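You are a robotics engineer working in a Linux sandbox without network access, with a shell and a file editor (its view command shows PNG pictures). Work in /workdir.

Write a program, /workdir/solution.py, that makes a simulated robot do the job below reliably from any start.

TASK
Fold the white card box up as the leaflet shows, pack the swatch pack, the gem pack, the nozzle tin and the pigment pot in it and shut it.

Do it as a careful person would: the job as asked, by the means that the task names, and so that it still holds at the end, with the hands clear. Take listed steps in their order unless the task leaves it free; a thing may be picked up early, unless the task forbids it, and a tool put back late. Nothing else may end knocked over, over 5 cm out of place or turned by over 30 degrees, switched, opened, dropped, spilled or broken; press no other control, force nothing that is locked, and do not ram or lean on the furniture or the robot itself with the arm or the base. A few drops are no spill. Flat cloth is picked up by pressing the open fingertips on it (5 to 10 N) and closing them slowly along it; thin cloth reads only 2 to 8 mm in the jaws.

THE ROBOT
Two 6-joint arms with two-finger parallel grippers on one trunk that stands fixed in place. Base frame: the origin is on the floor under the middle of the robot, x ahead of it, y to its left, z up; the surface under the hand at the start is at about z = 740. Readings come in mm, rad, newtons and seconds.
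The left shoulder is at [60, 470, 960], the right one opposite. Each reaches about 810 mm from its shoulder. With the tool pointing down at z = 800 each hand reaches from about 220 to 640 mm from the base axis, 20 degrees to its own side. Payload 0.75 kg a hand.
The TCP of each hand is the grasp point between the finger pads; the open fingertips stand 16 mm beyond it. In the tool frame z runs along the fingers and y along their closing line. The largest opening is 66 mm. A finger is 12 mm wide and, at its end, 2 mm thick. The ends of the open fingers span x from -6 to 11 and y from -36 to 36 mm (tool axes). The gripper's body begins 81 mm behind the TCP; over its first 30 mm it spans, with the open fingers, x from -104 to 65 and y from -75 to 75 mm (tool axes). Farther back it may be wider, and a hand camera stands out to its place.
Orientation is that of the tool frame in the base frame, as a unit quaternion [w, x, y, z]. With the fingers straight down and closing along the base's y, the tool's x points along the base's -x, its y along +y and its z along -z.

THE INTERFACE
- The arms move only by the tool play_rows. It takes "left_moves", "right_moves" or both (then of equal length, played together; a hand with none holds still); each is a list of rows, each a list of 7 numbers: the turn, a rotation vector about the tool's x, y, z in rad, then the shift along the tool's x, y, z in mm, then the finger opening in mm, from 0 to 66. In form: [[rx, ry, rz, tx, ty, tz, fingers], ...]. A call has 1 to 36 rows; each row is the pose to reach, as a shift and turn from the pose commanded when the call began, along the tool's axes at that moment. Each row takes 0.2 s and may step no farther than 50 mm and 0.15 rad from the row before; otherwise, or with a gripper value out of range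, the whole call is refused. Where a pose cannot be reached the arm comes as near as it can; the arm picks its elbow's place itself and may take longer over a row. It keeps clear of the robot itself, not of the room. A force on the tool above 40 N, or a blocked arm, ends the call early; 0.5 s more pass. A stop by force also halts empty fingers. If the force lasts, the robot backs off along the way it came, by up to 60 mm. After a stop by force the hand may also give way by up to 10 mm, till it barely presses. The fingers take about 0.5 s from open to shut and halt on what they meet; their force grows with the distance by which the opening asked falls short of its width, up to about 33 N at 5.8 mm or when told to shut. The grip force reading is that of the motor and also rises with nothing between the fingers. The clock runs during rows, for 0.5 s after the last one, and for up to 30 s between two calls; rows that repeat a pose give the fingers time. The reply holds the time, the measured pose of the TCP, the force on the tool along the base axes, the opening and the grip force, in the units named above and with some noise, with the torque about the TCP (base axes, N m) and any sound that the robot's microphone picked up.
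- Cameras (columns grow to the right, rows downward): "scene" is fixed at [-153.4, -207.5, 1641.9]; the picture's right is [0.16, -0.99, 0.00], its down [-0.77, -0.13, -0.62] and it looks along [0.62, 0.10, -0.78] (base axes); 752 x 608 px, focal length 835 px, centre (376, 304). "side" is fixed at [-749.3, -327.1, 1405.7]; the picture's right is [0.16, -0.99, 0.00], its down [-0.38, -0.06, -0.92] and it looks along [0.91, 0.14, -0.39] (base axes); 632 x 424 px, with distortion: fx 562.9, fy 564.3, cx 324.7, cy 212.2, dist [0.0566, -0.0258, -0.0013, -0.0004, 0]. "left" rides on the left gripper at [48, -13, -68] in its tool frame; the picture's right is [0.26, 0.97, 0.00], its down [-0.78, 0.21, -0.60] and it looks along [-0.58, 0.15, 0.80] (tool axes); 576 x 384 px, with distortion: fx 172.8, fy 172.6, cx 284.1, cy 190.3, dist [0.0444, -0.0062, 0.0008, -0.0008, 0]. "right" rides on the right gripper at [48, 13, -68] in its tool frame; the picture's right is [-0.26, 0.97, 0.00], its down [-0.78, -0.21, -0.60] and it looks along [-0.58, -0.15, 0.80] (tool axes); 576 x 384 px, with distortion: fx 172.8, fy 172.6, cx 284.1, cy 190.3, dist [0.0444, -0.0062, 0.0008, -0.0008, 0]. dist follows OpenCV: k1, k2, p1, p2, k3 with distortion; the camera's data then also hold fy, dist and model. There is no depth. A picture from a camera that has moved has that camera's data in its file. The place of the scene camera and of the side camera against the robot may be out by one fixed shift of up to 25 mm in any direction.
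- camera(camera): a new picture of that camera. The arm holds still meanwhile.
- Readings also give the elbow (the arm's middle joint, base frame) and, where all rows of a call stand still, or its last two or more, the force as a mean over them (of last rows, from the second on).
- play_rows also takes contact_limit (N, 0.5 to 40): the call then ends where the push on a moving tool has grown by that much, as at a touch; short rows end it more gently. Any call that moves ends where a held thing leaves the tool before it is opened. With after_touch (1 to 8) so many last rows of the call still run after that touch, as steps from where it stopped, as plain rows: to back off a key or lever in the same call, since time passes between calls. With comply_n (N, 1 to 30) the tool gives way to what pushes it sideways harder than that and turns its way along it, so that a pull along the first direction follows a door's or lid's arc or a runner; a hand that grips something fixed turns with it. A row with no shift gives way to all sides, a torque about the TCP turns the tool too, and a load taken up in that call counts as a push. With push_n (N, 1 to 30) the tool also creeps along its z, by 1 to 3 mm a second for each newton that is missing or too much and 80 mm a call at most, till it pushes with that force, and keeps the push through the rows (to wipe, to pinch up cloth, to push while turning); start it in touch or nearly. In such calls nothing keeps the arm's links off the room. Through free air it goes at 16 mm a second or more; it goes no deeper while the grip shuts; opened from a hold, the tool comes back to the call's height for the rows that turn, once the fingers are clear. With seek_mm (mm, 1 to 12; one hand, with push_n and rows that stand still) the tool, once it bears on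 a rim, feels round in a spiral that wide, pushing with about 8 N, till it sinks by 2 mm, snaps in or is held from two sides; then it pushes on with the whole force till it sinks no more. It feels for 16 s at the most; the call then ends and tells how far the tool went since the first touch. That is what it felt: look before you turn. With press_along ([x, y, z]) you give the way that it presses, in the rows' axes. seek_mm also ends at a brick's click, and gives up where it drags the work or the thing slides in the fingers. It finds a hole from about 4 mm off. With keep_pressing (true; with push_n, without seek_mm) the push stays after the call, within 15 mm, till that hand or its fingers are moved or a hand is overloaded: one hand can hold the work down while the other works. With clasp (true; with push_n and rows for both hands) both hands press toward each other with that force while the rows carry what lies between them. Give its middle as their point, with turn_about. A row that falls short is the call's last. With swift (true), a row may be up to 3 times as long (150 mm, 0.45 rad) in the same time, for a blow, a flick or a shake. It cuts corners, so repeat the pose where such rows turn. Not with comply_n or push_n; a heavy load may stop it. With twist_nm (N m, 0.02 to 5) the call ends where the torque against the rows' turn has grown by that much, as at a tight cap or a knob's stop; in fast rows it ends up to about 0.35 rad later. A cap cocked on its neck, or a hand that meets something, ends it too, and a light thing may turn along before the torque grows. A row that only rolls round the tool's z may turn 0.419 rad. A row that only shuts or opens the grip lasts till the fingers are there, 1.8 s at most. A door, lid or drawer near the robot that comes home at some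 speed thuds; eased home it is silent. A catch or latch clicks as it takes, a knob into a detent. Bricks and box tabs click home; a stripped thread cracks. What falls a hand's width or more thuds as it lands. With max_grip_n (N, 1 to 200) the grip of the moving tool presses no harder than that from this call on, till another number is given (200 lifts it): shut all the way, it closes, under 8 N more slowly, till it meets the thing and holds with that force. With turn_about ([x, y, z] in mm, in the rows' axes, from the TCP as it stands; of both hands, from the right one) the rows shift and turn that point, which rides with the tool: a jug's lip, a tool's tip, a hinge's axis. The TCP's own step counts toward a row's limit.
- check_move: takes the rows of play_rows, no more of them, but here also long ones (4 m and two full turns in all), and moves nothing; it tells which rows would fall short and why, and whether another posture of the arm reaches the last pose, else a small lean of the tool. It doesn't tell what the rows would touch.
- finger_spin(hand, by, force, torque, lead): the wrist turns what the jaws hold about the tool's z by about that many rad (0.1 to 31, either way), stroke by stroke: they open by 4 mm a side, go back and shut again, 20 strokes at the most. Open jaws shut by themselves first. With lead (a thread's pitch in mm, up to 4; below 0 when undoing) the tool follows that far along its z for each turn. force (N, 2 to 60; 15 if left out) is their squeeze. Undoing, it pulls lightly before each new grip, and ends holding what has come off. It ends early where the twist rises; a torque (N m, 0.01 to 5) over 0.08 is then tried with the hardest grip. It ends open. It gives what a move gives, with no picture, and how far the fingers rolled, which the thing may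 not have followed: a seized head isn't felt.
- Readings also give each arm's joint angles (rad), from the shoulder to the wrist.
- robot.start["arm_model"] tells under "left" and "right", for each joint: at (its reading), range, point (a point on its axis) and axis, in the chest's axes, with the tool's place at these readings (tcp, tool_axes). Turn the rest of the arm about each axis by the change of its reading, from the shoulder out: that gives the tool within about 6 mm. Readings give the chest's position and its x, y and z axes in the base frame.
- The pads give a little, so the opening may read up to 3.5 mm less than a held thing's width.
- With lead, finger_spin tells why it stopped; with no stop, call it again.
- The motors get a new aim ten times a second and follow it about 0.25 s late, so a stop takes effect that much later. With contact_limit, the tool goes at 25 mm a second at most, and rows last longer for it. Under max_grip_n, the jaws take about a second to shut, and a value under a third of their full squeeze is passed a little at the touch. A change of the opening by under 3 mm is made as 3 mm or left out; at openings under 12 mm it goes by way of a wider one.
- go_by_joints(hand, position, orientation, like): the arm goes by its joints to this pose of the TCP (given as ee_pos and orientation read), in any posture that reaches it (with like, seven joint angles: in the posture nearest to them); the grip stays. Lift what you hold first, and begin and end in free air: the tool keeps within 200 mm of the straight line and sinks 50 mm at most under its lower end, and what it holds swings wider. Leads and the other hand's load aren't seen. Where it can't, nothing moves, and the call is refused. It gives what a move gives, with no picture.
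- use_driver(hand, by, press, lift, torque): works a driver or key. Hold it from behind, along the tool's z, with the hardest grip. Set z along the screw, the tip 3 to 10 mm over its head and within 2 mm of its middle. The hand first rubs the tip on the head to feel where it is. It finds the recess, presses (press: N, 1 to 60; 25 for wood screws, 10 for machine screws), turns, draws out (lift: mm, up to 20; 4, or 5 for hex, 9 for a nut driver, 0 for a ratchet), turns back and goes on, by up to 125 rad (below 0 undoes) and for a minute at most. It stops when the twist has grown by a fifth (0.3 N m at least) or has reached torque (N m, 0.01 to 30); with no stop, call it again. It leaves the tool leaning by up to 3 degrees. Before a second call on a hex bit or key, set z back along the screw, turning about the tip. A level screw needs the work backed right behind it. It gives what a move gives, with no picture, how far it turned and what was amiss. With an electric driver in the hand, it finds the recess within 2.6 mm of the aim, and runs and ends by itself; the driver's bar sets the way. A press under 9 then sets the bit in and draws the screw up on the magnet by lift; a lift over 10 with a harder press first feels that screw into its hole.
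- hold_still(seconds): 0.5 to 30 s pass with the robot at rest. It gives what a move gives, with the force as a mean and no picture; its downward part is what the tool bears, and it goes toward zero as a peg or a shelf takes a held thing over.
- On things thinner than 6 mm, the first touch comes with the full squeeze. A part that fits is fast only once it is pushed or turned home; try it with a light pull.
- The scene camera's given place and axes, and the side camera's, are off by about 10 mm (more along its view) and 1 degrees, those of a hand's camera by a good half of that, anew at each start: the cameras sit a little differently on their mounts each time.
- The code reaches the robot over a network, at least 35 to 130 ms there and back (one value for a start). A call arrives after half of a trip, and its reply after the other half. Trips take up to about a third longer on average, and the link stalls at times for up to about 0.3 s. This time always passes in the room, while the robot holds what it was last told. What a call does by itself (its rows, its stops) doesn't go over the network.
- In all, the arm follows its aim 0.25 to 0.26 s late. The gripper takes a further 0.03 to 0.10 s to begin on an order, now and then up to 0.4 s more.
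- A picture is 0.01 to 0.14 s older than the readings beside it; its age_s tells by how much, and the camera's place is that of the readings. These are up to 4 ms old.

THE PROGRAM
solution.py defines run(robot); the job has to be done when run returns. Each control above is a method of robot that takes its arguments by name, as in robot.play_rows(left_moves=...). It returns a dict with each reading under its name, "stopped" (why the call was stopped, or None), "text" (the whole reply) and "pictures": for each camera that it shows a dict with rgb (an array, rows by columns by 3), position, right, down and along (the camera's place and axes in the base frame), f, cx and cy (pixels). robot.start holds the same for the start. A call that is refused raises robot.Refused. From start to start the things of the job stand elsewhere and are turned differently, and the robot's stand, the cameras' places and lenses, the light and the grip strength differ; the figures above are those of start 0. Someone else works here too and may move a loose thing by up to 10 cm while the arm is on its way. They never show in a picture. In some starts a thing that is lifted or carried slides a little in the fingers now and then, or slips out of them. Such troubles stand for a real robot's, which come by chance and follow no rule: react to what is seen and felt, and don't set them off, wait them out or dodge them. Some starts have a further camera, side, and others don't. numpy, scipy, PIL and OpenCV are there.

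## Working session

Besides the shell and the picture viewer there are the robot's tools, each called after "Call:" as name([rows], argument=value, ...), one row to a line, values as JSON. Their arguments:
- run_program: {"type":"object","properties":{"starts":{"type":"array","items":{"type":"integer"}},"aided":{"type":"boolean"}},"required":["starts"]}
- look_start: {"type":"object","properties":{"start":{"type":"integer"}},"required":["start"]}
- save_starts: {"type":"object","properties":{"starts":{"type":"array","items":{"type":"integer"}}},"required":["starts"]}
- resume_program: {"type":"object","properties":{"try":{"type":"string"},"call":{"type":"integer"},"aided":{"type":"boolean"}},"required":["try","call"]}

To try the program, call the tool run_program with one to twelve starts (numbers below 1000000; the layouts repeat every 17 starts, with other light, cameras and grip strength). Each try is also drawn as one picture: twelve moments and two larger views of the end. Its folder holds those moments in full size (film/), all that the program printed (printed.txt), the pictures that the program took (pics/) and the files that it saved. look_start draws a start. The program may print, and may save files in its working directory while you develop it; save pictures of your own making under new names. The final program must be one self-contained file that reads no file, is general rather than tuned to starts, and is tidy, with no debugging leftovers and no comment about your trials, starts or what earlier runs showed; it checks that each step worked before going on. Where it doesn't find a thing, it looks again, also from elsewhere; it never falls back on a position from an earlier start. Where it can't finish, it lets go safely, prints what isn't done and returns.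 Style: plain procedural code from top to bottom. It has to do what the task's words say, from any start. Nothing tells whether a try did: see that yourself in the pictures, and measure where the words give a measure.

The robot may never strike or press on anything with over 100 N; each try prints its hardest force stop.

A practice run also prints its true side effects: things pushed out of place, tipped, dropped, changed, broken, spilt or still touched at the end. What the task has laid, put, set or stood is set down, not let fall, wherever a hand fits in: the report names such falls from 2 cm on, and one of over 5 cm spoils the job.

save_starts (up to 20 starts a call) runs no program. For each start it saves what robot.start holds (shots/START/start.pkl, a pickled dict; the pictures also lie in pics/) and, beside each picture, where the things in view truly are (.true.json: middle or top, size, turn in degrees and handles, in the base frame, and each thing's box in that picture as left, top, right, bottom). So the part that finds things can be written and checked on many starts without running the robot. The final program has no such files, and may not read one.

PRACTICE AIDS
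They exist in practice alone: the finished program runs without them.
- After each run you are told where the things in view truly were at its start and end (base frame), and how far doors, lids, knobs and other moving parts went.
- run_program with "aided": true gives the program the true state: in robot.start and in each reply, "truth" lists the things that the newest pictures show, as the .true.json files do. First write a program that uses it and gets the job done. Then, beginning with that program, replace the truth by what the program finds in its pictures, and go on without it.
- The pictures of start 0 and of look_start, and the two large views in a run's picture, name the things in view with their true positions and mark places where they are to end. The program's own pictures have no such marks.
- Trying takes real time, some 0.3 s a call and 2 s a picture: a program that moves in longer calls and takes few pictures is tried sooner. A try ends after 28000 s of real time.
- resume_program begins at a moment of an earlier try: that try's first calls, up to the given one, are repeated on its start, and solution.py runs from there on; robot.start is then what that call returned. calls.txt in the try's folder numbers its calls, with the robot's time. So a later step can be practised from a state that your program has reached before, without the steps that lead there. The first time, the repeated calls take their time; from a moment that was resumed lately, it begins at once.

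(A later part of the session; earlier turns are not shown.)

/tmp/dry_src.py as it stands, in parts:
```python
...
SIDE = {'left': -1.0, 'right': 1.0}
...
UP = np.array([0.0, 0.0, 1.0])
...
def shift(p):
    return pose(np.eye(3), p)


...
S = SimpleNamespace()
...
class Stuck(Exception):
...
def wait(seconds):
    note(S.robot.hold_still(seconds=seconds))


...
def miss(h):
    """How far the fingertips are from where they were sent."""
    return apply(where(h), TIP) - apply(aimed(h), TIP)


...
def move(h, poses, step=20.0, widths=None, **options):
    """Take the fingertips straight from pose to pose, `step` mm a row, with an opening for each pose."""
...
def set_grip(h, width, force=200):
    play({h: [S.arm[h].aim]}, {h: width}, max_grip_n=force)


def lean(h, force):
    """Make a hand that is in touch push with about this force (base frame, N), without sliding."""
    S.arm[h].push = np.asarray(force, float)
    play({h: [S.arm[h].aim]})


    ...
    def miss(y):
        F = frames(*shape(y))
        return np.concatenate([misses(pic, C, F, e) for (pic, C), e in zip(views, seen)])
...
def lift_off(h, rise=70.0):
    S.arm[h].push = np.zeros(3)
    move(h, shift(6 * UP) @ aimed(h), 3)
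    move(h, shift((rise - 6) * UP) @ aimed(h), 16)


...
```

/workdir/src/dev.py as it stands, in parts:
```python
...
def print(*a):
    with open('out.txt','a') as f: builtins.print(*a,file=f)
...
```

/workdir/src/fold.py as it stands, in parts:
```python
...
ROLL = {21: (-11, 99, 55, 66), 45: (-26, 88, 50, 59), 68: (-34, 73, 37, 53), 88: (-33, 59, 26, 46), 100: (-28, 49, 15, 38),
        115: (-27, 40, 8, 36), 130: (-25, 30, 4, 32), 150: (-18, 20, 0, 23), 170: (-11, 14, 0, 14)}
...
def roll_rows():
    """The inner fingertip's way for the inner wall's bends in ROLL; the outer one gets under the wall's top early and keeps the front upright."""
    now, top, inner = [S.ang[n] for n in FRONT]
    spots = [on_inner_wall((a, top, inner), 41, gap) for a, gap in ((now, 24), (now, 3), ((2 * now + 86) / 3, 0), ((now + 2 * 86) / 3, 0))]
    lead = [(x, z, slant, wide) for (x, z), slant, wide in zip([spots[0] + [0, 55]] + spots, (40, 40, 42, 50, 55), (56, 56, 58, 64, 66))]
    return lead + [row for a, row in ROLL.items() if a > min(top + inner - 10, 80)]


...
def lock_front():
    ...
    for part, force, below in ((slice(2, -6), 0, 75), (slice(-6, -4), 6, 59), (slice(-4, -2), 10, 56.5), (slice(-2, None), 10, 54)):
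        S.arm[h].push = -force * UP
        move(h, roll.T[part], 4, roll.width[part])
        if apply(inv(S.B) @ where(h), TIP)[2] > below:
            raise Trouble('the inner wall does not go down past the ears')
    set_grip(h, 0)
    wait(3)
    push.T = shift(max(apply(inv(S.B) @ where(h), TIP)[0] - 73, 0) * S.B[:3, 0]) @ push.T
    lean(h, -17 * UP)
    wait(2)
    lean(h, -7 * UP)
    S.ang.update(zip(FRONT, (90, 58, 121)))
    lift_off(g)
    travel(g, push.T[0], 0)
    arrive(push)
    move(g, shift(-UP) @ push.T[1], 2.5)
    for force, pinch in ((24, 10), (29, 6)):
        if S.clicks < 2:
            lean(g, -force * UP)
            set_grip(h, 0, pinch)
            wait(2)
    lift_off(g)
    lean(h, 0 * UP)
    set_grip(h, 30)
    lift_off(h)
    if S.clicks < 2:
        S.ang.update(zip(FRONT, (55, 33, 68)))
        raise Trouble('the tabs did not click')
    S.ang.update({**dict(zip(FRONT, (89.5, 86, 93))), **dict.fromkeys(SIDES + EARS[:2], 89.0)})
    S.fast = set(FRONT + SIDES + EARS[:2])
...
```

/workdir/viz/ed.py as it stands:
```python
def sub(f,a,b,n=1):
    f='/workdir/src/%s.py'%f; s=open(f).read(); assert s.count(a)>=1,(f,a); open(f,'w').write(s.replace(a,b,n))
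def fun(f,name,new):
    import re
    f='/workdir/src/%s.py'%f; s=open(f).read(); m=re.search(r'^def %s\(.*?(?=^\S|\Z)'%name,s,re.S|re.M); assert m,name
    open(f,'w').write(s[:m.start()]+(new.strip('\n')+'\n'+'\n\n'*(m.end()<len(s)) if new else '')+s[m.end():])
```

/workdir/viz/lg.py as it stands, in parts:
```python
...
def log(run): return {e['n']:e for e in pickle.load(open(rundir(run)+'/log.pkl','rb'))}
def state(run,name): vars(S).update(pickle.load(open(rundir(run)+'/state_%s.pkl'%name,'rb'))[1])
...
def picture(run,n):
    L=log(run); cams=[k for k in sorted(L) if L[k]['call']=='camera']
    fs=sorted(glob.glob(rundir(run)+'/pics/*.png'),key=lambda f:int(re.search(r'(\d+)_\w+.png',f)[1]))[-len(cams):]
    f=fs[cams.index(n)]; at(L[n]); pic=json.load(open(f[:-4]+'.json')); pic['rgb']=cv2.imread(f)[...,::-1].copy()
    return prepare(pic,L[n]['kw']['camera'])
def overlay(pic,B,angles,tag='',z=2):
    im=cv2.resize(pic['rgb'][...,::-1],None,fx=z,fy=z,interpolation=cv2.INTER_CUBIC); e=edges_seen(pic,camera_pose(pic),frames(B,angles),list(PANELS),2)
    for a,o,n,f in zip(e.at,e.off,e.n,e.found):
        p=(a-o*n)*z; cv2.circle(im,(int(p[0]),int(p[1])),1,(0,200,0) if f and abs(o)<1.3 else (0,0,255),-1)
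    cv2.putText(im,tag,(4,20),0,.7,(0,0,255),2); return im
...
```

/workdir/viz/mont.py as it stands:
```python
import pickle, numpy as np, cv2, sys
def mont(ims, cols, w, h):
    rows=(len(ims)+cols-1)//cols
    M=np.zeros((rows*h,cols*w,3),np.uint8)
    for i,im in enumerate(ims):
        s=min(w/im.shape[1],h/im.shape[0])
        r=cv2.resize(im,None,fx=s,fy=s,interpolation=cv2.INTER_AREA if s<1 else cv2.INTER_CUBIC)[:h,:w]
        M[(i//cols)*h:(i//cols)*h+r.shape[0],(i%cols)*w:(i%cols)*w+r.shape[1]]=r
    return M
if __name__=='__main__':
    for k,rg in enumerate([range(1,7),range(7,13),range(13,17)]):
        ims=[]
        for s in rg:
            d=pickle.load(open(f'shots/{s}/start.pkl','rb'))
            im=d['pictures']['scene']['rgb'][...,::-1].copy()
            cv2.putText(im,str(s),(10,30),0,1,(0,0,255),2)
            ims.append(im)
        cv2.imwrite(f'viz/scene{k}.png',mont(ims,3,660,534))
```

```bash
cd /workdir && for x in "069_start4 501 517" "069_start14 529 534" "069_start11 528 530"; do set -- $x; awk -v a=$2 -v b=$3 '$1+0>=a && $1+0<=b' runs/$1/calls.txt | cut -c1-220; done; cat > /tmp/t.py <<'EOF'
exec(open('/workdir/viz/lg.py').read().split("if __name__")[0])
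import os
for d in sorted(glob.glob('/workdir/runs/06[0169]_*')):
    run=os.path.basename(d); L=log(run); s=''
    for n,e in L.items():
        if e['by'][-3:]==['lock_front','set_grip','play'] and L[n-1]['by'][-3:]==['lock_front','lean','play'] and any(np.linalg.norm(a['push'])>23 for a in e['arm'].values()):
            h=[h for h in SIDE if np.linalg.norm(e['arm'][h]['push'])<20][0]
            s+=' | %d '%n+' '.join('%.1f/%.0f'%(L[k]['r'][h+'_grip_width'],L[k]['r'][h+'_finger_force']) for k in (n-1,n,n+1))+' dt%.1f'%(e['r']['clock']-L[n-1]['r']['clock'])+' '+''.join('C' for k in (n-1,n,n+1) if L[k]['r'].get('heard'))
    print(run,s)
EOF
python3 /tmp/t.py
```

```text
501 1038.9 s play_rows
502 1042.4 s hold_still
503 1043.2 s play_rows
504 1045.7 s hold_still
505 1046.5 s play_rows
506 1047.9 s play_rows
507 1049.5 s play_rows
508 1058.0 s play_rows
509 1059.3 s play_rows
510 1060.5 s play_rows
511 1061.8 s play_rows
512 1062.6 s play_rows
513 1063.4 s play_rows
514 1065.9 s hold_still
515 1066.7 s play_rows
516 1067.4 s play_rows
517 1070.0 s hold_still
529 1069.0 s play_rows
530 1069.8 s play_rows
531 1072.4 s hold_still
532 1073.3 s play_rows
533 1074.1 s play_rows
534 1076.6 s hold_still
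528 1054.6 s play_rows
529 1055.9 s play_rows
530 1058.4 s hold_still
060_start12 
060_start14 
060_start16  | 423 7.8/33 8.4/11 8.4/12 dt0.8  | 426 9.0/11 9.3/7 9.3/7 dt0.8 C
060_start3 
060_start5 
060_start9 
061_start1  | 449 8.0/23 8.8/11 8.8/11 dt1.3 C
061_start12  | 569 8.0/32 8.5/12 8.7/12 dt0.8  | 572 8.7/12 9.0/7 9.0/8 dt0.8 C
061_start14  | 503 8.3/22 8.3/21 8.3/22 dt0.8  | 506 8.3/21 8.3/22 8.3/21 dt0.8 
061_start3  | 450 8.0/33 9.0/8 9.0/9 dt0.8 C
061_start5  | 399 7.8/33 9.2/10 9.2/10 dt1.2 C
061_start9  | 442 7.8/33 8.9/10 8.9/10 dt0.8  | 445 8.9/10 9.2/7 9.2/7 dt1.4 C
066_start10  | 527 8.1/32 8.4/12 8.4/12 dt0.8  | 530 8.4/12 9.2/6 9.0/6 dt0.8 C
066_start11  | 616 8.1/30 8.7/12 8.7/12 dt1.3 C
066_start2  | 398 8.0/33 9.0/10 8.8/9 dt1.3 C
066_start4  | 485 7.9/33 8.6/12 9.2/11 dt1.3  | 488 8.9/11 9.2/7 9.2/8 dt1.2 C
066_start6  | 450 8.2/26 9.1/10 9.0/10 dt1.3 C
066_start7  | 410 8.2/22 8.2/22 8.2/22 dt0.8  | 413 8.4/23 8.4/22 8.6/23 dt0.8 C
069_start11  | 529 8.1/27 9.3/9 9.0/8 dt1.3 C
069_start13  | 415 8.0/30 9.0/10 8.8/10 dt0.8 C
069_start14  | 530 8.0/24 8.3/24 8.3/25 dt0.8  | 533 8.3/26 9.0/7 9.0/7 dt0.8 C
069_start15  | 510 8.2/22 8.3/23 8.8/11 dt0.8 C
069_start34  | 426 8.1/24 8.1/25 8.1/24 dt0.8  | 429 8.7/26 9.3/7 9.0/6 dt0.8 C
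069_start4  | 513 8.2/24 8.2/23 8.2/24 dt0.8  | 516 8.2/24 8.2/23 8.2/24 dt0.7  | 597 18.2/33 18.5/12 10.9/14 dt0.8  | 600 10.9/14 10.9/14 10.6/14 dt0.8  | 645 38.6/32 38.9/12 38.9/11 dt1.3  | 648 38.6/11 39.3/9 38.9/8 dt0.8 
```

```bash
cd /workdir && python3 viz/lg.py 069_start4 541 554 left | cut -c1-200; python3 viz/lg.py 069_start4 576 589 left | cut -c1-200;  python3 viz/lg.py 069_start11 508 519 left | cut -c1-200; ls runs/069_start4/film; grep -c . runs/069_start4/calls.txt
```

```text
541 lean<press<lock_front |l 400,68,325 miss 0.7,0.9,-4.0 F -1,-2,1 w66.0/66 f0 
542 swing<travel<lock_fron |l 102,-13,127 miss 1.9,2.3,2.8 F 4,5,1 w56.1/56 f0 
543 move<lock_front<attemp |l 100,-13,69 miss -0.1,1.9,0.6 F -1,-0,2 w56.1/56 f0 
544 settle<lock_front<atte |l 98,-14,68 miss -1.9,0.9,-1.2 F 1,0,2 w56.1/56 f0 
545 settle<lock_front<atte |l 101,-17,71 miss 1.2,-1.9,2.2 F -1,-1,2 w56.1/56 f0 
546 settle<lock_front<atte |l 100,-14,69 miss 0.0,1.3,0.2 F -1,-1,2 w56.1/56 f0 
547 move<lock_front<attemp |l 65,-16,31 miss -0.8,-0.2,1.7 F 3,3,3 w65.3/66 f1 
548 move<lock_front<attemp |l 65,-16,47 miss -1.8,-1.3,0.6 F 4,4,4 w43.6/38 f19 
549 move<lock_front<attemp |l 62,-16,48 miss -6.0,-0.8,17.0 F 13,9,20 w40.6/32 f30 
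550 move<lock_front<attemp |l 60,-17,49 miss -12.8,-1.8,32.7 F 5,7,33 w40.9/14 f31 
551 set_grip<lock_front<at |l 60,-17,49 miss -13.0,-2.1,32.5 F 3,5,35 w38.6/0 f33 
552 wait<lock_front<attemp |l 60,-17,49 miss -13.0,-2.3,32.4 F 3,6,35 w36.6/0 f33 
553 lean<lock_front<attemp |l 60,-17,48 miss -12.8,-2.3,31.7 F -3,-4,2 w42.2/0 f0 
554 set_grip<let_go<attemp |l 61,-18,48 miss 1.1,-0.3,-0.1 F 3,2,-0 w51.8/52 f0 
576 swing<travel<lock_fron |l 125,-29,137 miss 3.0,1.0,4.6 F 3,5,0 w55.8/56 f0 
577 move<lock_front<attemp |l 123,-29,81 miss 1.3,1.5,3.4 F -1,-0,2 w55.8/56 f0 
578 settle<lock_front<atte |l 121,-32,77 miss -1.0,-1.7,-0.4 F -1,-0,2 w55.8/56 f0 
579 settle<lock_front<atte |l 121,-27,74 miss -1.1,3.1,-3.6 F 1,1,1 w55.8/56 f0 
580 settle<lock_front<atte |l 122,-32,77 miss 0.7,-2.0,-0.1 F -0,1,2 w55.8/56 f0 
581 move<lock_front<attemp |l 73,-34,49 miss 1.9,-2.8,2.8 F 4,4,2 w65.0/66 f0 
582 move<lock_front<attemp |l 66,-32,50 miss -1.1,-1.9,3.4 F 4,5,5 w42.2/38 f16 
583 move<lock_front<attemp |l 60,-32,49 miss -8.0,-1.5,17.9 F 6,8,16 w40.3/32 f27 
584 move<lock_front<attemp |l 58,-32,49 miss -14.6,-1.6,32.6 F -2,5,22 w38.9/14 f33 
585 set_grip<lock_front<at |l 59,-32,49 miss -13.6,-1.9,32.3 F 0,6,24 w36.0/0 f33 
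586 wait<lock_front<attemp |l 60,-32,48 miss -12.8,-2.0,32.1 F 2,6,24 w33.3/0 f32 
587 lean<lock_front<attemp |l 60,-32,48 miss -12.6,-2.0,32.1 F -7,-0,36 w32.7/0 f33 
588 wait<lock_front<attemp |l 61,-32,48 miss -11.7,-2.1,31.8 F -3,1,37 w30.7/0 f33 
589 lean<lock_front<attemp |l 61,-32,48 miss -11.3,-2.0,31.8 F -1,4,23 w30.0/0 f33 
508 lean<press<lock_front |l 364,34,332 miss 1.0,2.3,-0.4 F -0,-3,0 w65.7/66 f0 
509 swing<travel<lock_fron |l 173,-28,117 miss -2.5,1.9,2.7 F 1,0,1 w56.7/56 f0 
510 move<lock_front<attemp |l 174,-26,60 miss -1.5,4.4,1.0 F -1,-2,2 w56.7/56 f0 
511 settle<lock_front<atte |l 175,-32,60 miss 0.0,-1.5,0.9 F -0,-1,1 w56.7/56 f0 
512 move<lock_front<attemp |l 64,-34,64 miss -0.9,-4.2,4.3 F 4,4,6 w53.3/53 f2 
513 move<lock_front<attemp |l 62,-34,57 miss -5.3,-4.1,9.3 F 3,5,12 w40.3/38 f2 
514 move<lock_front<attemp |l 61,-34,52 miss -6.7,-4.2,19.5 F 1,3,20 w32.2/32 f4 
515 move<lock_front<attemp |l 62,-35,48 miss -10.8,-4.4,30.3 F 3,4,30 w30.1/14 f6 
516 set_grip<lock_front<at |l 63,-35,46 miss -9.9,-4.6,28.8 F 0,3,31 w28.2/0 f27 
517 wait<lock_front<attemp |l 65,-35,44 miss -7.2,-5.2,26.3 F 8,8,30 w21.7/0 f26 
518 lean<lock_front<attemp |l 66,-36,42 miss -6.3,-5.3,25.3 F 4,5,32 w20.1/0 f28 
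519 wait<lock_front<attemp |l 70,-36,35 miss -2.7,-5.4,17.9 F 12,8,29 w10.8/0 f29 
00_0s.png
01_59s.png
02_113s.png
03_159s.png
04_226s.png
05_319s.png
06_445s.png
07_612s.png
08_844s.png
09_994s.png
10_1170s.png
11_1360s.png
666
```

```bash
cd /workdir && cat > /tmp/e.py <<'EOF'
exec(open('/workdir/viz/ed.py').read())
sub('fold',"""    return lead + [row for a, row in ROLL.items() if a > min(top + inner - 10, 80)]
""","""    rows = [row for a, row in ROLL.items() if a > min(top + inner - 10, 80)]
    return lead + [(x, z, slant, wide if top + inner < 55 else (2.5 - x) / np.cos(np.radians(slant))) for x, z, slant, wide in rows]
""")
sub('fold',"    lean(h, -17 * UP)\n","    lean(h, -min(17, 31 - 0.65 * miss(h)[2]) * UP)\n")
sub('fold',"""    move(g, shift(-UP) @ push.T[1], 2.5)
    for force, pinch in ((24, 10), (29, 6)):
        if S.clicks < 2:
            lean(g, -force * UP)
            set_grip(h, 0, pinch)
            wait(2)
""","""    for force, aside, eased in ((24, 0, 7.2), (29, 0, 8), (30, -2, 8), (30, 2, 8)):
        if S.clicks < 2:
            set_grip(h, 0)
            if aside:
                lift_off(g, 8)
            move(g, shift(aside * S.B[:3, 0] - UP) @ push.T[1], 2.5)
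            lean(g, -force * UP)
            set_grip(h, eased)
            wait(2)
""")
EOF
python3 /tmp/e.py; python3 viz/lg.py 069_start15 93 146 left | cut -c1-170 | grep -v "swing<\|camera"
```

```text
96 move<arrive<press<pin_ |l 58,115,10 miss -0.3,1.5,0.6 F -2,-0,2 w65.8/66 f0 
97 settle<arrive<press<pi |l 59,113,8 miss 0.1,-0.2,-1.7 F 1,-0,2 w65.8/66 f0 
98 move<press<pin_down<ni |l 59,114,1 miss 0.9,0.6,0.8 F 1,-0,7 w65.8/66 f0 
99 lean<press<pin_down<ni |l 59,114,1 miss 0.9,0.6,0.8 F 2,-0,7 w65.8/66 f0 
100 move<nip_up<work |l 59,106,1 miss 0.9,-1.4,0.3 F 6,4,2 w58.1/58 f0 
101 lean<nip_up<work |l 59,106,1 miss 0.8,-1.6,0.3 F 5,4,19 w58.1/58 f0 
102 move<nip_up<work |l 59,106,1 miss 0.9,-3.9,0.0 F -3,-5,17 w57.5/0 f9 
103 lean<nip_up<work |l 59,106,1 miss 0.9,-3.9,0.0 F -3,-3,17 w57.3/0 f8 
104 move<nip_up<work |l 59,106,3 miss 0.8,-3.9,0.2 F 5,3,22 w57.1/0 f9 
105 move<nip_up<work |l 60,104,17 miss 1.4,0.9,-4.6 F -5,-5,5 w49.5/0 f0 
106 set_grip<let_go<attemp |l 58,105,20 miss -1.5,1.1,2.8 F -2,-1,1 w59.2/60 f0 
107 move<lift_off<let_go<a |l 56,101,37 miss -4.0,-2.3,13.9 F -6,-5,-4 w59.5/60 f0 
108 move<lift_off<let_go<a |l 58,102,120 miss -1.8,-1.4,12.8 F 2,1,-2 w59.5/60 f0 
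109 anchor<resync<travel<l |l 59,103,118 miss -0.8,-0.0,11.3 F 3,4,1 w59.5/60 f0 
114 move<arrive<press<pin_ |l 54,116,11 miss -0.5,2.7,0.9 F -1,-1,2 w66.0/66 f0 
115 settle<arrive<press<pi |l 56,111,11 miss 1.4,-2.0,0.9 F -0,-0,1 w66.0/66 f0 
116 settle<arrive<press<pi |l 54,112,10 miss -0.8,-1.5,-0.2 F -2,0,2 w66.0/66 f0 
117 settle<arrive<press<pi |l 54,114,8 miss 0.0,1.3,-1.9 F -2,-1,2 w66.0/66 f0 
118 move<press<pin_down<ni |l 55,116,2 miss 0.8,2.8,0.8 F 5,2,10 w66.0/66 f0 
119 lean<press<pin_down<ni |l 55,116,1 miss 0.8,2.8,0.6 F 0,-0,25 w66.0/66 f0 
120 move<nip_up<work |l 56,112,1 miss 1.1,2.5,0.3 F 4,5,25 w54.1/0 f8 
121 lean<nip_up<work |l 55,112,1 miss 1.0,2.3,0.4 F 6,6,26 w53.7/0 f8 
122 move<nip_up<work |l 56,104,21 miss 0.4,3.0,0.1 F 2,3,22 w47.9/0 f9 
123 wait<nip_up<work<attem |l 56,104,21 miss 0.3,2.9,0.1 F 1,1,21 w47.9/0 f8 
124 move<nip_up<work |l 52,119,3 miss -2.7,2.6,0.4 F -5,-1,11 w65.1/66 f0 
125 move<nip_up<work |l 53,112,3 miss -1.6,5.8,0.5 F 0,2,9 w49.1/0 f0 
126 lean<nip_up<work |l 54,108,3 miss -0.8,2.1,0.2 F 2,2,19 w41.1/0 f6 
127 move<nip_up<work |l 57,94,10 miss 1.2,-2.9,-6.5 F 2,1,13 w18.9/0 f2 
128 wait<nip_up<work<attem |l 61,94,5 miss 5.6,-2.7,-11.3 F 1,1,1 w3.2/0 f12 
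129 move<nip_up<work |l 53,113,3 miss -1.4,-3.3,0.3 F -4,-4,2 w65.5/66 f0 
130 move<nip_up<work |l 54,102,6 miss 0.0,-1.4,3.2 F 5,2,2 w42.3/0 f0 
131 lean<nip_up<work |l 56,101,3 miss 1.3,-1.6,0.4 F 2,-0,8 w31.6/0 f1 
132 move<nip_up<work |l 59,91,6 miss 2.9,-2.2,-6.7 F 5,7,3 w2.7/0 f15 
133 wait<nip_up<work<attem |l 59,91,5 miss 3.0,-2.6,-7.4 F 6,7,3 w2.7/0 f14 
134 move<nip_up<work |l 54,113,3 miss 0.1,-3.2,0.4 F -5,-4,1 w66.0/66 f0 
135 move<lift_off<nip_up |l 50,112,20 miss -4.7,-4.4,11.5 F -5,-3,-4 w65.8/66 f0 
136 move<lift_off<nip_up |l 51,113,84 miss -3.2,-3.5,11.9 F 1,1,-3 w65.8/66 f0 
137 anchor<resync<travel<l |l 54,115,80 miss -0.7,-1.3,7.1 F 5,2,0 w65.8/66 f0 
143 anchor<resync<travel<l |l 374,95,328 miss 1.0,-1.1,-1.2 F -0,-1,-2 w65.8/66 f0 
```

```bash
cd /workdir && ./out.sh 069_start15 6 | grep "^S6" | cut -c1-900; cat src/see.py | sed -n '/^def fit_box/,$p'; cat > /tmp/t.py <<'EOF'
exec(open('/workdir/viz/lg.py').read().split("if __name__")[0])
run='069_start15'; state(run,'6'); L=log(run)
ns=[n for n,e in L.items() if e['call']=='camera' and 'look' in e['by'] and 640<n<712]; ims=[]
for n in ns[-4:]:
    pic=picture(run,n); e=L[n+1]; ims.append(overlay(pic,e['B'],e['ang'],'%d flap %.0f'%(n,e['ang']['lid flap'])))
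print(ns); cv2.imwrite('/workdir/viz/a.png',np.vstack([np.hstack([i[:620,100:1000] for i in ims[k:k+2]]) for k in (0,2)]))
EOF
python3 /tmp/t.py
```

```text
S6@521 [521] nip_up W+ 3 -> 394,5,94 W+=64/nan [551] lay_over W+ 162 -> 398,6,95 W+=86/nan [566] nip_up W- 3 -> 398,2,94 W-=40/nan [595] nip_up W- 1 -> 398,0,94 W-=72/nan [609] lay_over W- 162 -> 391,-0,92 W+=106/86 W-=81/nan [622] lay_over W- 167 -> 388,-1,92 W+=110/86 W-=94 [635] nip_up flap 3 -> 392,-2,91 W+=111/86 flap=116/nan [662] raise_lid -> 394,-1,91 bw=22 W+=112/87 flap=116/74
def fit_box(pics, B, angles, names, reaches):
    """The base's pose and the creases' angles from the edges of the panels named, with the share of them that agrees."""
    free = [n for n in HINGES if angles[n] != 0 and n not in S.fast]
    x = x0 = np.r_[place_of(B)[:3], [angles[n] for n in free]]
    views = [(pic, camera_pose(pic)) for pic in pics]

    def shape(y):
        return box_pose(np.r_[y[:3], B[2, 3]]), {**angles, **dict(zip(free, y[3:]))}

    def miss(y):
        F = frames(*shape(y))
        return np.concatenate([misses(pic, C, F, e) for (pic, C), e in zip(views, seen)])
    for reach in reaches:
        seen = [edges_seen(pic, C, frames(*shape(x)), names, reach) for pic, C in views]
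        x, H, r = solve(miss, x, x0, [8, 8, 0.06] + [4.0] * len(free), max(reach / 5, 0.6), 2)
    agree = np.bincount(np.concatenate([e.which[e.found] for e in seen])[np.abs(r) < 1.3], minlength=len(PANELS))
    count = np.bincount(np.concatenate([e.which for e in seen]), minlength=len(PANELS))
    return SimpleNamespace(B=shape(x)[0], angles=shape(x)[1], agree=dict(zip(PANELS, agree)), count=dict(zip(PANELS, count)),
                           share=agree.sum() / (count.sum() + 10), sd=np.sqrt(np.diag(np.linalg.inv(H))))


def see_box(pics, B, angles, ranges):
    """Fit the box, where each crease in `ranges` may stand anywhere between two angles."""
    fit = fit_box(pics, B, angles, [n for n in PANELS if n not in family(ranges)], (14, 9, 5, 3))
    angles = fit.angles
    for name in [n for n in HINGES if n in ranges or (angles[n] != 0 and n not in S.fast)]:
        tries = np.arange(*ranges.get(name, (angles[name] - 15, angles[name] + 16)), 3.0) + 1e-3
        names = [n for n in family([name]) if n == name or n not in family(set(ranges) - {name})]
        scores = [support(pics, fit.B, {**angles, name: a}, names) - abs(a - angles[name]) / (12 if name in ranges else 3) for a in tries]
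        angles[name] = tries[np.argmax(scores)]
    return fit_box(pics, fit.B, angles, list(PANELS), (4, 3, 2))


def fit_flat(pic, C0):
    """The camera's pose in the frame of the flat blank, its information and the count of edge points that agree."""
    F, x = frames(np.eye(4), FLAT), np.zeros(6)
    for reach in (24, 18, 12, 8, 5, 3, 2):
        e = edges_seen(pic, C0 @ dpose(x), F, list(PANELS), reach)
        x, H, r = solve(lambda y: misses(pic, C0 @ dpose(y), F, e), x, np.zeros(6), [0.08] * 3 + [25] * 3, max(reach / 6, 0.4))
    return SimpleNamespace(hand=pic['cam'], q=pic['q'].get(pic['cam']), C=C0 @ dpose(x), H=H, agree=(np.abs(r) < 0.8).sum(), count=len(e.at))


def see_flat(pic, B):
    """fit_flat from several first guesses."""
    fits = []
    for w in ([0, 0], [0.07, 0], [-0.07, 0], [0, 0.07], [0, -0.07]):
        fits.append(fit_flat(pic, inv(B) @ camera_pose(pic) @ dpose(w + [0, 0, 0, 0])))
        if fits[-1].agree > max(0.8 * fits[-1].count, 100):
            break
    return max(fits, key=lambda f: f.agree)


def calibrate():
    """Joint offsets, camera mounts and the blank's poses that explain all views of the flat blank."""
    count = len(S.places)
    x0 = np.concatenate([np.r_[np.zeros(6), S.mounts[h][0]] for h in SIDE] + [[740.0]] + [p[:3] for p in S.places])
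    x = np.concatenate([np.r_[S.arm[h].off, dlog(inv(MOUNT[h]) @ S.arm[h].mount)] for h in SIDE] + [[S.places[0][3]]] + [p[:3] for p in S.places])
    W = np.diag(np.concatenate([[0.015, 0.006, 0.006, 0.05, 0.05, 0.06] + [1.0] * 6] * 2 + [[1.0]] + [[200.0, 200.0, 1.0]] * count) ** -2.0)
    for k, h in enumerate(SIDE):
        W[12 * k + 6:12 * k + 12, 12 * k + 6:12 * k + 12] = np.linalg.inv(np.linalg.inv(S.mounts[h][1]) + np.diag([0.002] * 3 + [0.3] * 3) ** 2)
    whiten = [np.linalg.inv(np.linalg.cholesky(0.3 * np.linalg.inv(v.H) + np.diag([0.002] * 3 + [0.5] * 3) ** 2)) for v in S.views]

    def miss(y):
        out = []
        for v, L in zip(S.views, whiten):
            k, j = 12 * list(SIDE).index(v.hand), 25 + 3 * v.place
            C = inv(box_pose(np.r_[y[j:j + 3], y[24]])) @ fk(v.hand, v.q + y[k:k + 6]) @ MOUNT[v.hand] @ dpose(y[k + 6:k + 12])
            out.append(L @ dlog(inv(v.C) @ C))
        return np.concatenate(out) / 4
    for scale in (4.0, 1.0, 0.5):
        x, _, r = solve(miss, x, x0, W * (0.125 / scale) ** 2, scale, 2)
    for k, h in enumerate(SIDE):
        S.arm[h].off, S.arm[h].mount = x[12 * k:12 * k + 6], MOUNT[h] @ dpose(x[12 * k + 6:12 * k + 12])
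    S.places = [np.r_[x[25 + 3 * j:28 + 3 * j], x[24]] for j in range(count)]
    S.B = box_pose(S.places[-1])
    return np.sqrt((4 * r.reshape(-1, 6)) ** 2).mean(1)

[662, 686, 709]Traceback (most recent call last):
  File "/tmp/t.py", line 6, in <module>
    print(ns); cv2.imwrite('/workdir/viz/a.png',np.vstack([np.hstack([i[:620,100:1000] for i in ims[k:k+2]]) for k in (0,2)]))
                                                ~~~~~~~~~^^^^^^^^^^^^^^^^^^^^^^^^^^^^^^^^^^^^^^^^^^^^^^^^^^^^^^^^^^^^^^^^^^^^
    return _nx.concatenate(arrs, 0, dtype=dtype, casting=casting)
           ~~~~~~~~~~~~~~~^^^^^^^^^^^^^^^^^^^^^^^^^^^^^^^^^^^^^^^
ValueError: all the input array dimensions except for the concatenation axis must match exactly, but along dimension 1, the array at index 0 has size 1800 and the array at index 1 has size 900
```

View /workdir/viz/a.png

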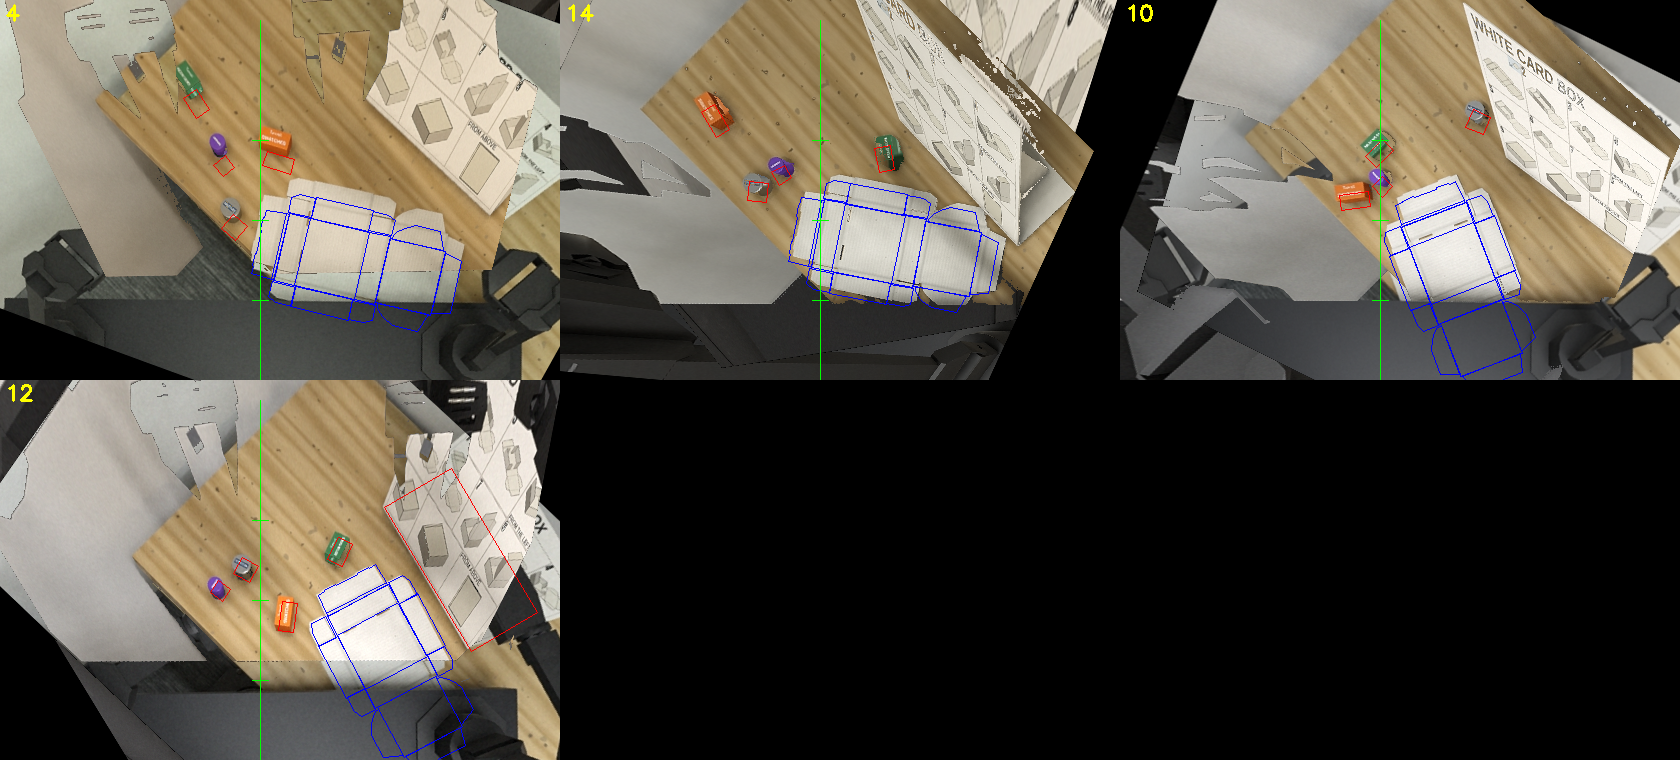

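```bash
cd /workdir && cat > /tmp/t.py <<'EOF'
exec(open('/workdir/viz/lg.py').read().split("if __name__")[0])
run='069_start15'; state(run,'6'); L=log(run); ims=[]
for n in (622,662):
    pic=picture(run,n); e=L[n+1]; ims.append(overlay(pic,e['B'],e['ang'],'%d flap %.0f'%(n,e['ang']['lid flap']))[:560,200:1000])
cv2.imwrite('/workdir/viz/a.png',np.hstack(ims))
EOF
python3 /tmp/t.py
```

```text
(no output)
```

View /workdir/viz/a.png

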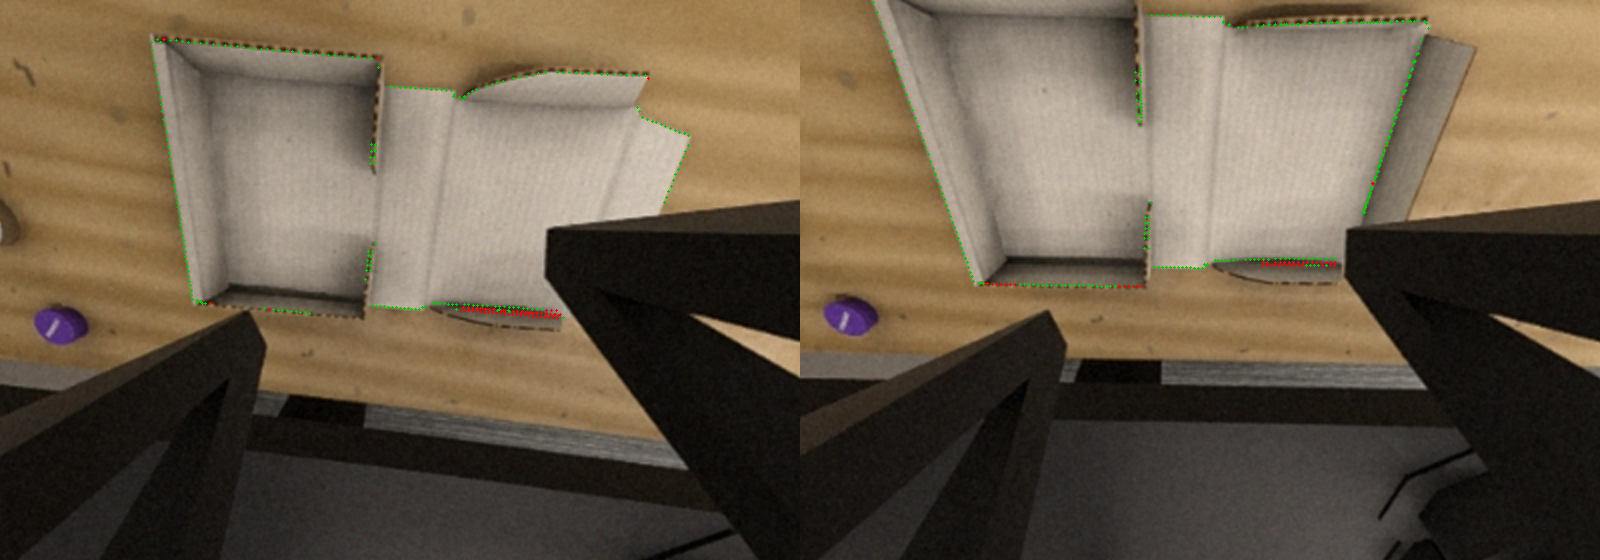

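```bash
cd /workdir && sed -n '1,/^def fit_box/p' src/see.py; sed -n '/^def prepare/,/^def take/p' src/vis.py; cat viz/tsee.py | head -40
```

```text
# ---------------------------------------------------------------- seeing the box

HINGES = list(PANELS)[1:]
FLAT = dict.fromkeys(PANELS, 0.0)


def box_pose(x):
    return pose(rz(x[2]), [x[0], x[1], x[3]])


def place_of(B):
    return np.array([B[0, 3], B[1, 3], np.arctan2(B[1, 0], B[0, 0]), B[2, 3]])


def edges_seen(pic, C, F, names, reach):
    """Where the picture shows the edges of these panels: their panel, own point, pixel, normal, offset and whether each was found."""
    which = np.concatenate([np.full(len(PANELS[n].edge), list(PANELS).index(n)) for n in names])
    own = np.concatenate([PANELS[n].edge for n in names])
    X = np.concatenate([apply(F[n], PANELS[n].edge) for n in names])
    T = np.concatenate([PANELS[n].tangent @ F[n][:3, :3].T for n in names])
    eye, at = C[:3, 3], project(pic, C, X)
    k = np.flatnonzero(((X - eye) @ C[:3, 2] > 15) & (pixels(pic['open'], at) > 0.9) & (np.linalg.norm(np.cross(T, unit(X - eye)), axis=1) > 0.4))
    aside = unit(np.cross(T[k], X[k] - eye)) * np.linalg.norm(X[k] - eye, axis=1, keepdims=True) / pic['f']
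    white = shows_white(eye, np.concatenate([X[k] + f * aside for f in (-1, -0.2, 0.2, 1)]), F).reshape(4, -1)
    step = (white[0] == white[1]) & (white[1] != white[2]) & (white[2] == white[3])
    k, aside = k[step], (aside * np.where(white[0], 1, -1)[:, None])[step]
    n = unit(project(pic, C, X[k] + 0.5 * T[k]) - at[k])[:, ::-1] * [-1, 1]
    n *= np.sign(((project(pic, C, X[k] + aside) - at[k]) * n).sum(1, keepdims=True))
    v, warm, free = [profiles(pic[plane], at[k], n, reach) for plane in ('white', 'warm', 'open')]
    drop = v[:, 6:-10] - v[:, 10:-6]
    allowed = (drop > 0.2 * v[:, 6:-10] + 3) & (warm[:, 4:-12] < 0.09) & (warm[:, 11:-5] > warm[:, 4:-12] + 0.015) & (free[:, 8:-8] > 0.9)
    off, size = best_step(drop, allowed, reach)
    return SimpleNamespace(which=which[k], own=own[k], at=at[k] + off[:, None] * n, n=n, off=off, found=size > 0)


def misses(pic, C, F, e):
    T = np.array(list(F.values()))[e.which[e.found]]
    X = (T[:, :3, :3] @ e.own[e.found, :, None])[..., 0] + T[:, :3, 3]
    return ((project(pic, C, X) - e.at[e.found]) * e.n[e.found]).sum(1)


def support(pics, B, angles, names, reach=3):
    """How much the pictures speak for these panels: their edges are found, and no wood or colour shows within them."""
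    F, score = frames(B, angles), 0
    face = np.concatenate([apply(F[n], PANELS[n].face) for n in names])
    for pic in pics:
        e, at = edges_seen(pic, camera_pose(pic), F, names, reach), project(pic, camera_pose(pic), face)
        score += (e.found * np.exp(-2 * (e.off / reach) ** 2) - 0.3).sum() - 2 * (pixels(pic['warm'] * pic['open'], at) > 0.1).sum()
    return score


def fit_box(pics, B, angles, names, reaches):
def prepare(pic, cam):
    """Add to a picture the planes that tell card from wood and from the dark robot, and the arms' state."""
    a = cv2.GaussianBlur(pic['rgb'].astype(np.float32), (0, 0), 0.6)
    dark = cv2.morphologyEx((a.max(2) < 90).astype(np.uint8), cv2.MORPH_OPEN, np.ones((7, 7)))
    pic.update(cam=cam, white=a[..., 2] - 0.6 * a[..., 0], open=1.0 - cv2.dilate(dark, np.ones((7, 7))), colour=a, warm=(a[..., 0] - a[..., 2]) / (a.sum(2) + 15), light=a.max(2),
               q={h: S.arm[h].q for h in SIDE}, width={h: S.reading[h + '_grip_width'] for h in SIDE})
    return pic


def camera_pose(pic):
    h = pic['cam']
    return fk(h, pic['q'][h] + S.arm[h].off) @ S.arm[h].mount if h in SIDE else given_pose(pic)


def pixels(plane, x):
    return map_coordinates(plane, [x[..., 1] - 0.5, x[..., 0] - 0.5], order=1, cval=np.nan)


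def profiles(plane, x, n, reach):
    return pixels(plane, x[:, None] + np.arange(-reach - 4, reach + 4.01, 0.5)[:, None] * n[:, None])


def best_step(step, allowed, reach):
    """For each profile, the offset of the strongest allowed step (to a fraction of a pixel) and its size."""
    step = np.nan_to_num(step)
    s = np.arange(-reach, reach + 0.01, 0.5)
    score = np.where(allowed, step, 0) * np.exp(-0.5 * (s / reach) ** 2)
    k, i = np.clip(score.argmax(1), 1, len(s) - 2), np.arange(len(step))
    a, b, c = step[i, k - 1], step[i, k], step[i, k + 1]
    return s[k] + 0.5 * np.clip(0.5 * (a - c) / (a - 2 * b + c - 1e-6), -1, 1), score[i, k]


def solve(miss, x, x0, sd, scale, rounds=3):
    """Robust least squares of the misses with a prior; gives x, its information and the misses."""
    W = np.diag(np.asarray(sd, float) ** -2.0) if np.ndim(sd) == 1 else sd
    for _ in range(rounds):
        r = miss(x)
        J = np.stack([(miss(x + d) - r) / 1e-4 for d in 1e-4 * np.eye(len(x))], 1)
        w = 1 / (1 + (r / scale) ** 2) / (2 * scale) ** 2
        H = J.T @ (J * w[:, None]) + W
        x = x - np.linalg.solve(H, J.T @ (w * r) + W @ (x - x0))
    return x, H, miss(x)


def finger_points(width):
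    P, T = [], []
    parts = [np.linspace(0, 0.95, 14), np.linspace(0.3, 0.7, 3), np.linspace(0.05, 1, 16)][:1 if width < 25 else 3]
    for s in (1, -1):
        for a, b, fractions in zip(FINGER_EDGES, FINGER_EDGES[1:], parts):
            P += [(a + (b - a) * f + [0, width / 2, 0]) * [1, s, 1] for f in fractions]
            T += [unit(b - a) * [s, 1, s]] * len(fractions)
    return np.array(P), np.array(T)


def fit_mount(h, pics):
    """Where a hand's camera truly sits, from the outline of the hand's own fingers."""
    x = np.zeros(6)
    for reach in (35, 25, 15, 8, 4, 2):
        found = []
        for pic in pics:
            P, T = finger_points(pic['width'][h])
            at = project(pic, MOUNT[h] @ dpose(x), P)
            n = unit(project(pic, MOUNT[h] @ dpose(x), P + 0.3 * T) - at)[:, ::-1] * [-1, 1]
            v = profiles(pic['light'], at, n, reach)
            off, size = best_step(v[:, 10:-6] - v[:, 6:-10], (v[:, :-16] < 85) & (v[:, 16:] > 1.8 * v[:, :-16] + 15), reach)
            ok = size > 8
            found.append((pic, P[ok], (at + off[:, None] * n)[ok], n[ok]))
        x, H, r = solve(lambda y: np.concatenate([((project(p, MOUNT[h] @ dpose(y), P) - e) * n).sum(1) for p, P, e, n in found]),
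                        x, np.zeros(6), MOUNT_SD, max(reach / 5, 0.4))
    if (np.abs(r) < 0.6).sum() < 20 * len(pics):
        raise Trouble('the %s camera does not show its fingers' % h)
    return x, H
import sys,json,time; sys.path.insert(0,'/workdir/viz')
exec(open('/workdir/solution.py').read())
from data import pictures
from mont import mont
def load(f,e):
    pic=json.load(open(f[:-4]+'.json')); pic['rgb']=cv2.imread(f)[...,::-1].copy()
    S.arm={h:SimpleNamespace(**a) for h,a in e['arm'].items()}; S.reading={h+'_grip_width':S.arm[h].grip for h in SIDE}
    return prepare(pic,e['kw']['camera'])
def overlay(pic,B,angles,tag='',z=2):
    im=cv2.resize(pic['rgb'][...,::-1],None,fx=z,fy=z,interpolation=cv2.INTER_CUBIC); C=camera_pose(pic); F=frames(B,angles)
    e=edges_seen(pic,C,F,list(PANELS),2)
    for a,o,n,f in zip(e.at,e.off,e.n,e.found):
        p=(a-o*n)*z; cv2.circle(im,(int(p[0]),int(p[1])),1,(0,200,0) if f and abs(o)<1.3 else (0,0,255),-1)
    cv2.putText(im,tag,(4,20),0,.7,(0,0,255),2); return im
if __name__=='__main__':
    rng=np.random.default_rng(0); ims=[]; show=sys.argv[2:]
    for run in sys.argv[1].split(','):
        A=None
        for f,e in pictures(run):
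            T={t['name'].replace('white card box ',''):t for t in e['r'].get('truth') or []}
            A=A or {k:e['ang'].get(k,0) for k in PANELS}
            for k in PANELS:
                if k in T: A[k]=T[k]['now']
            name=f.split('/')[-1][:-4]
            if 'white card box' in T: b=T['white card box']; x=np.array([*b['centre'][:2],np.radians(b['yaw']-90),740.])
            if 'scene' in f or e['arm'][e['kw']['camera']]['push'].any(): continue
            pic=load(f,e); A0={k:(v+rng.uniform(-8,8) if abs(v)>2 else 0) for k,v in A.items()}
            t=time.time(); fit=see_box([pic],box_pose(x+rng.uniform(-1,1,4)*[4,4,.03,0]),A0,{})
            d=place_of(fit.B)-x; d[2]=(d[2]+np.pi)%(2*np.pi)-np.pi
            print(name,'%.1fs share %.2f n%d'%(time.time()-t,fit.share,sum(fit.agree.values())),fmt(d[:3]*[1,1,57.3],1),' '.join('%s%d%+d(%d)'%(SHORT[k],A[k],round(fit.angles[k]-A[k]),fit.agree[k]) for k in HINGES if A0[k] and fit.count[k]>4))
            if name in show: ims.append(overlay(pic,fit.B,fit.angles,name))
    if ims: cv2.imwrite('/workdir/viz/a.png',mont(ims,2,860,574))
```

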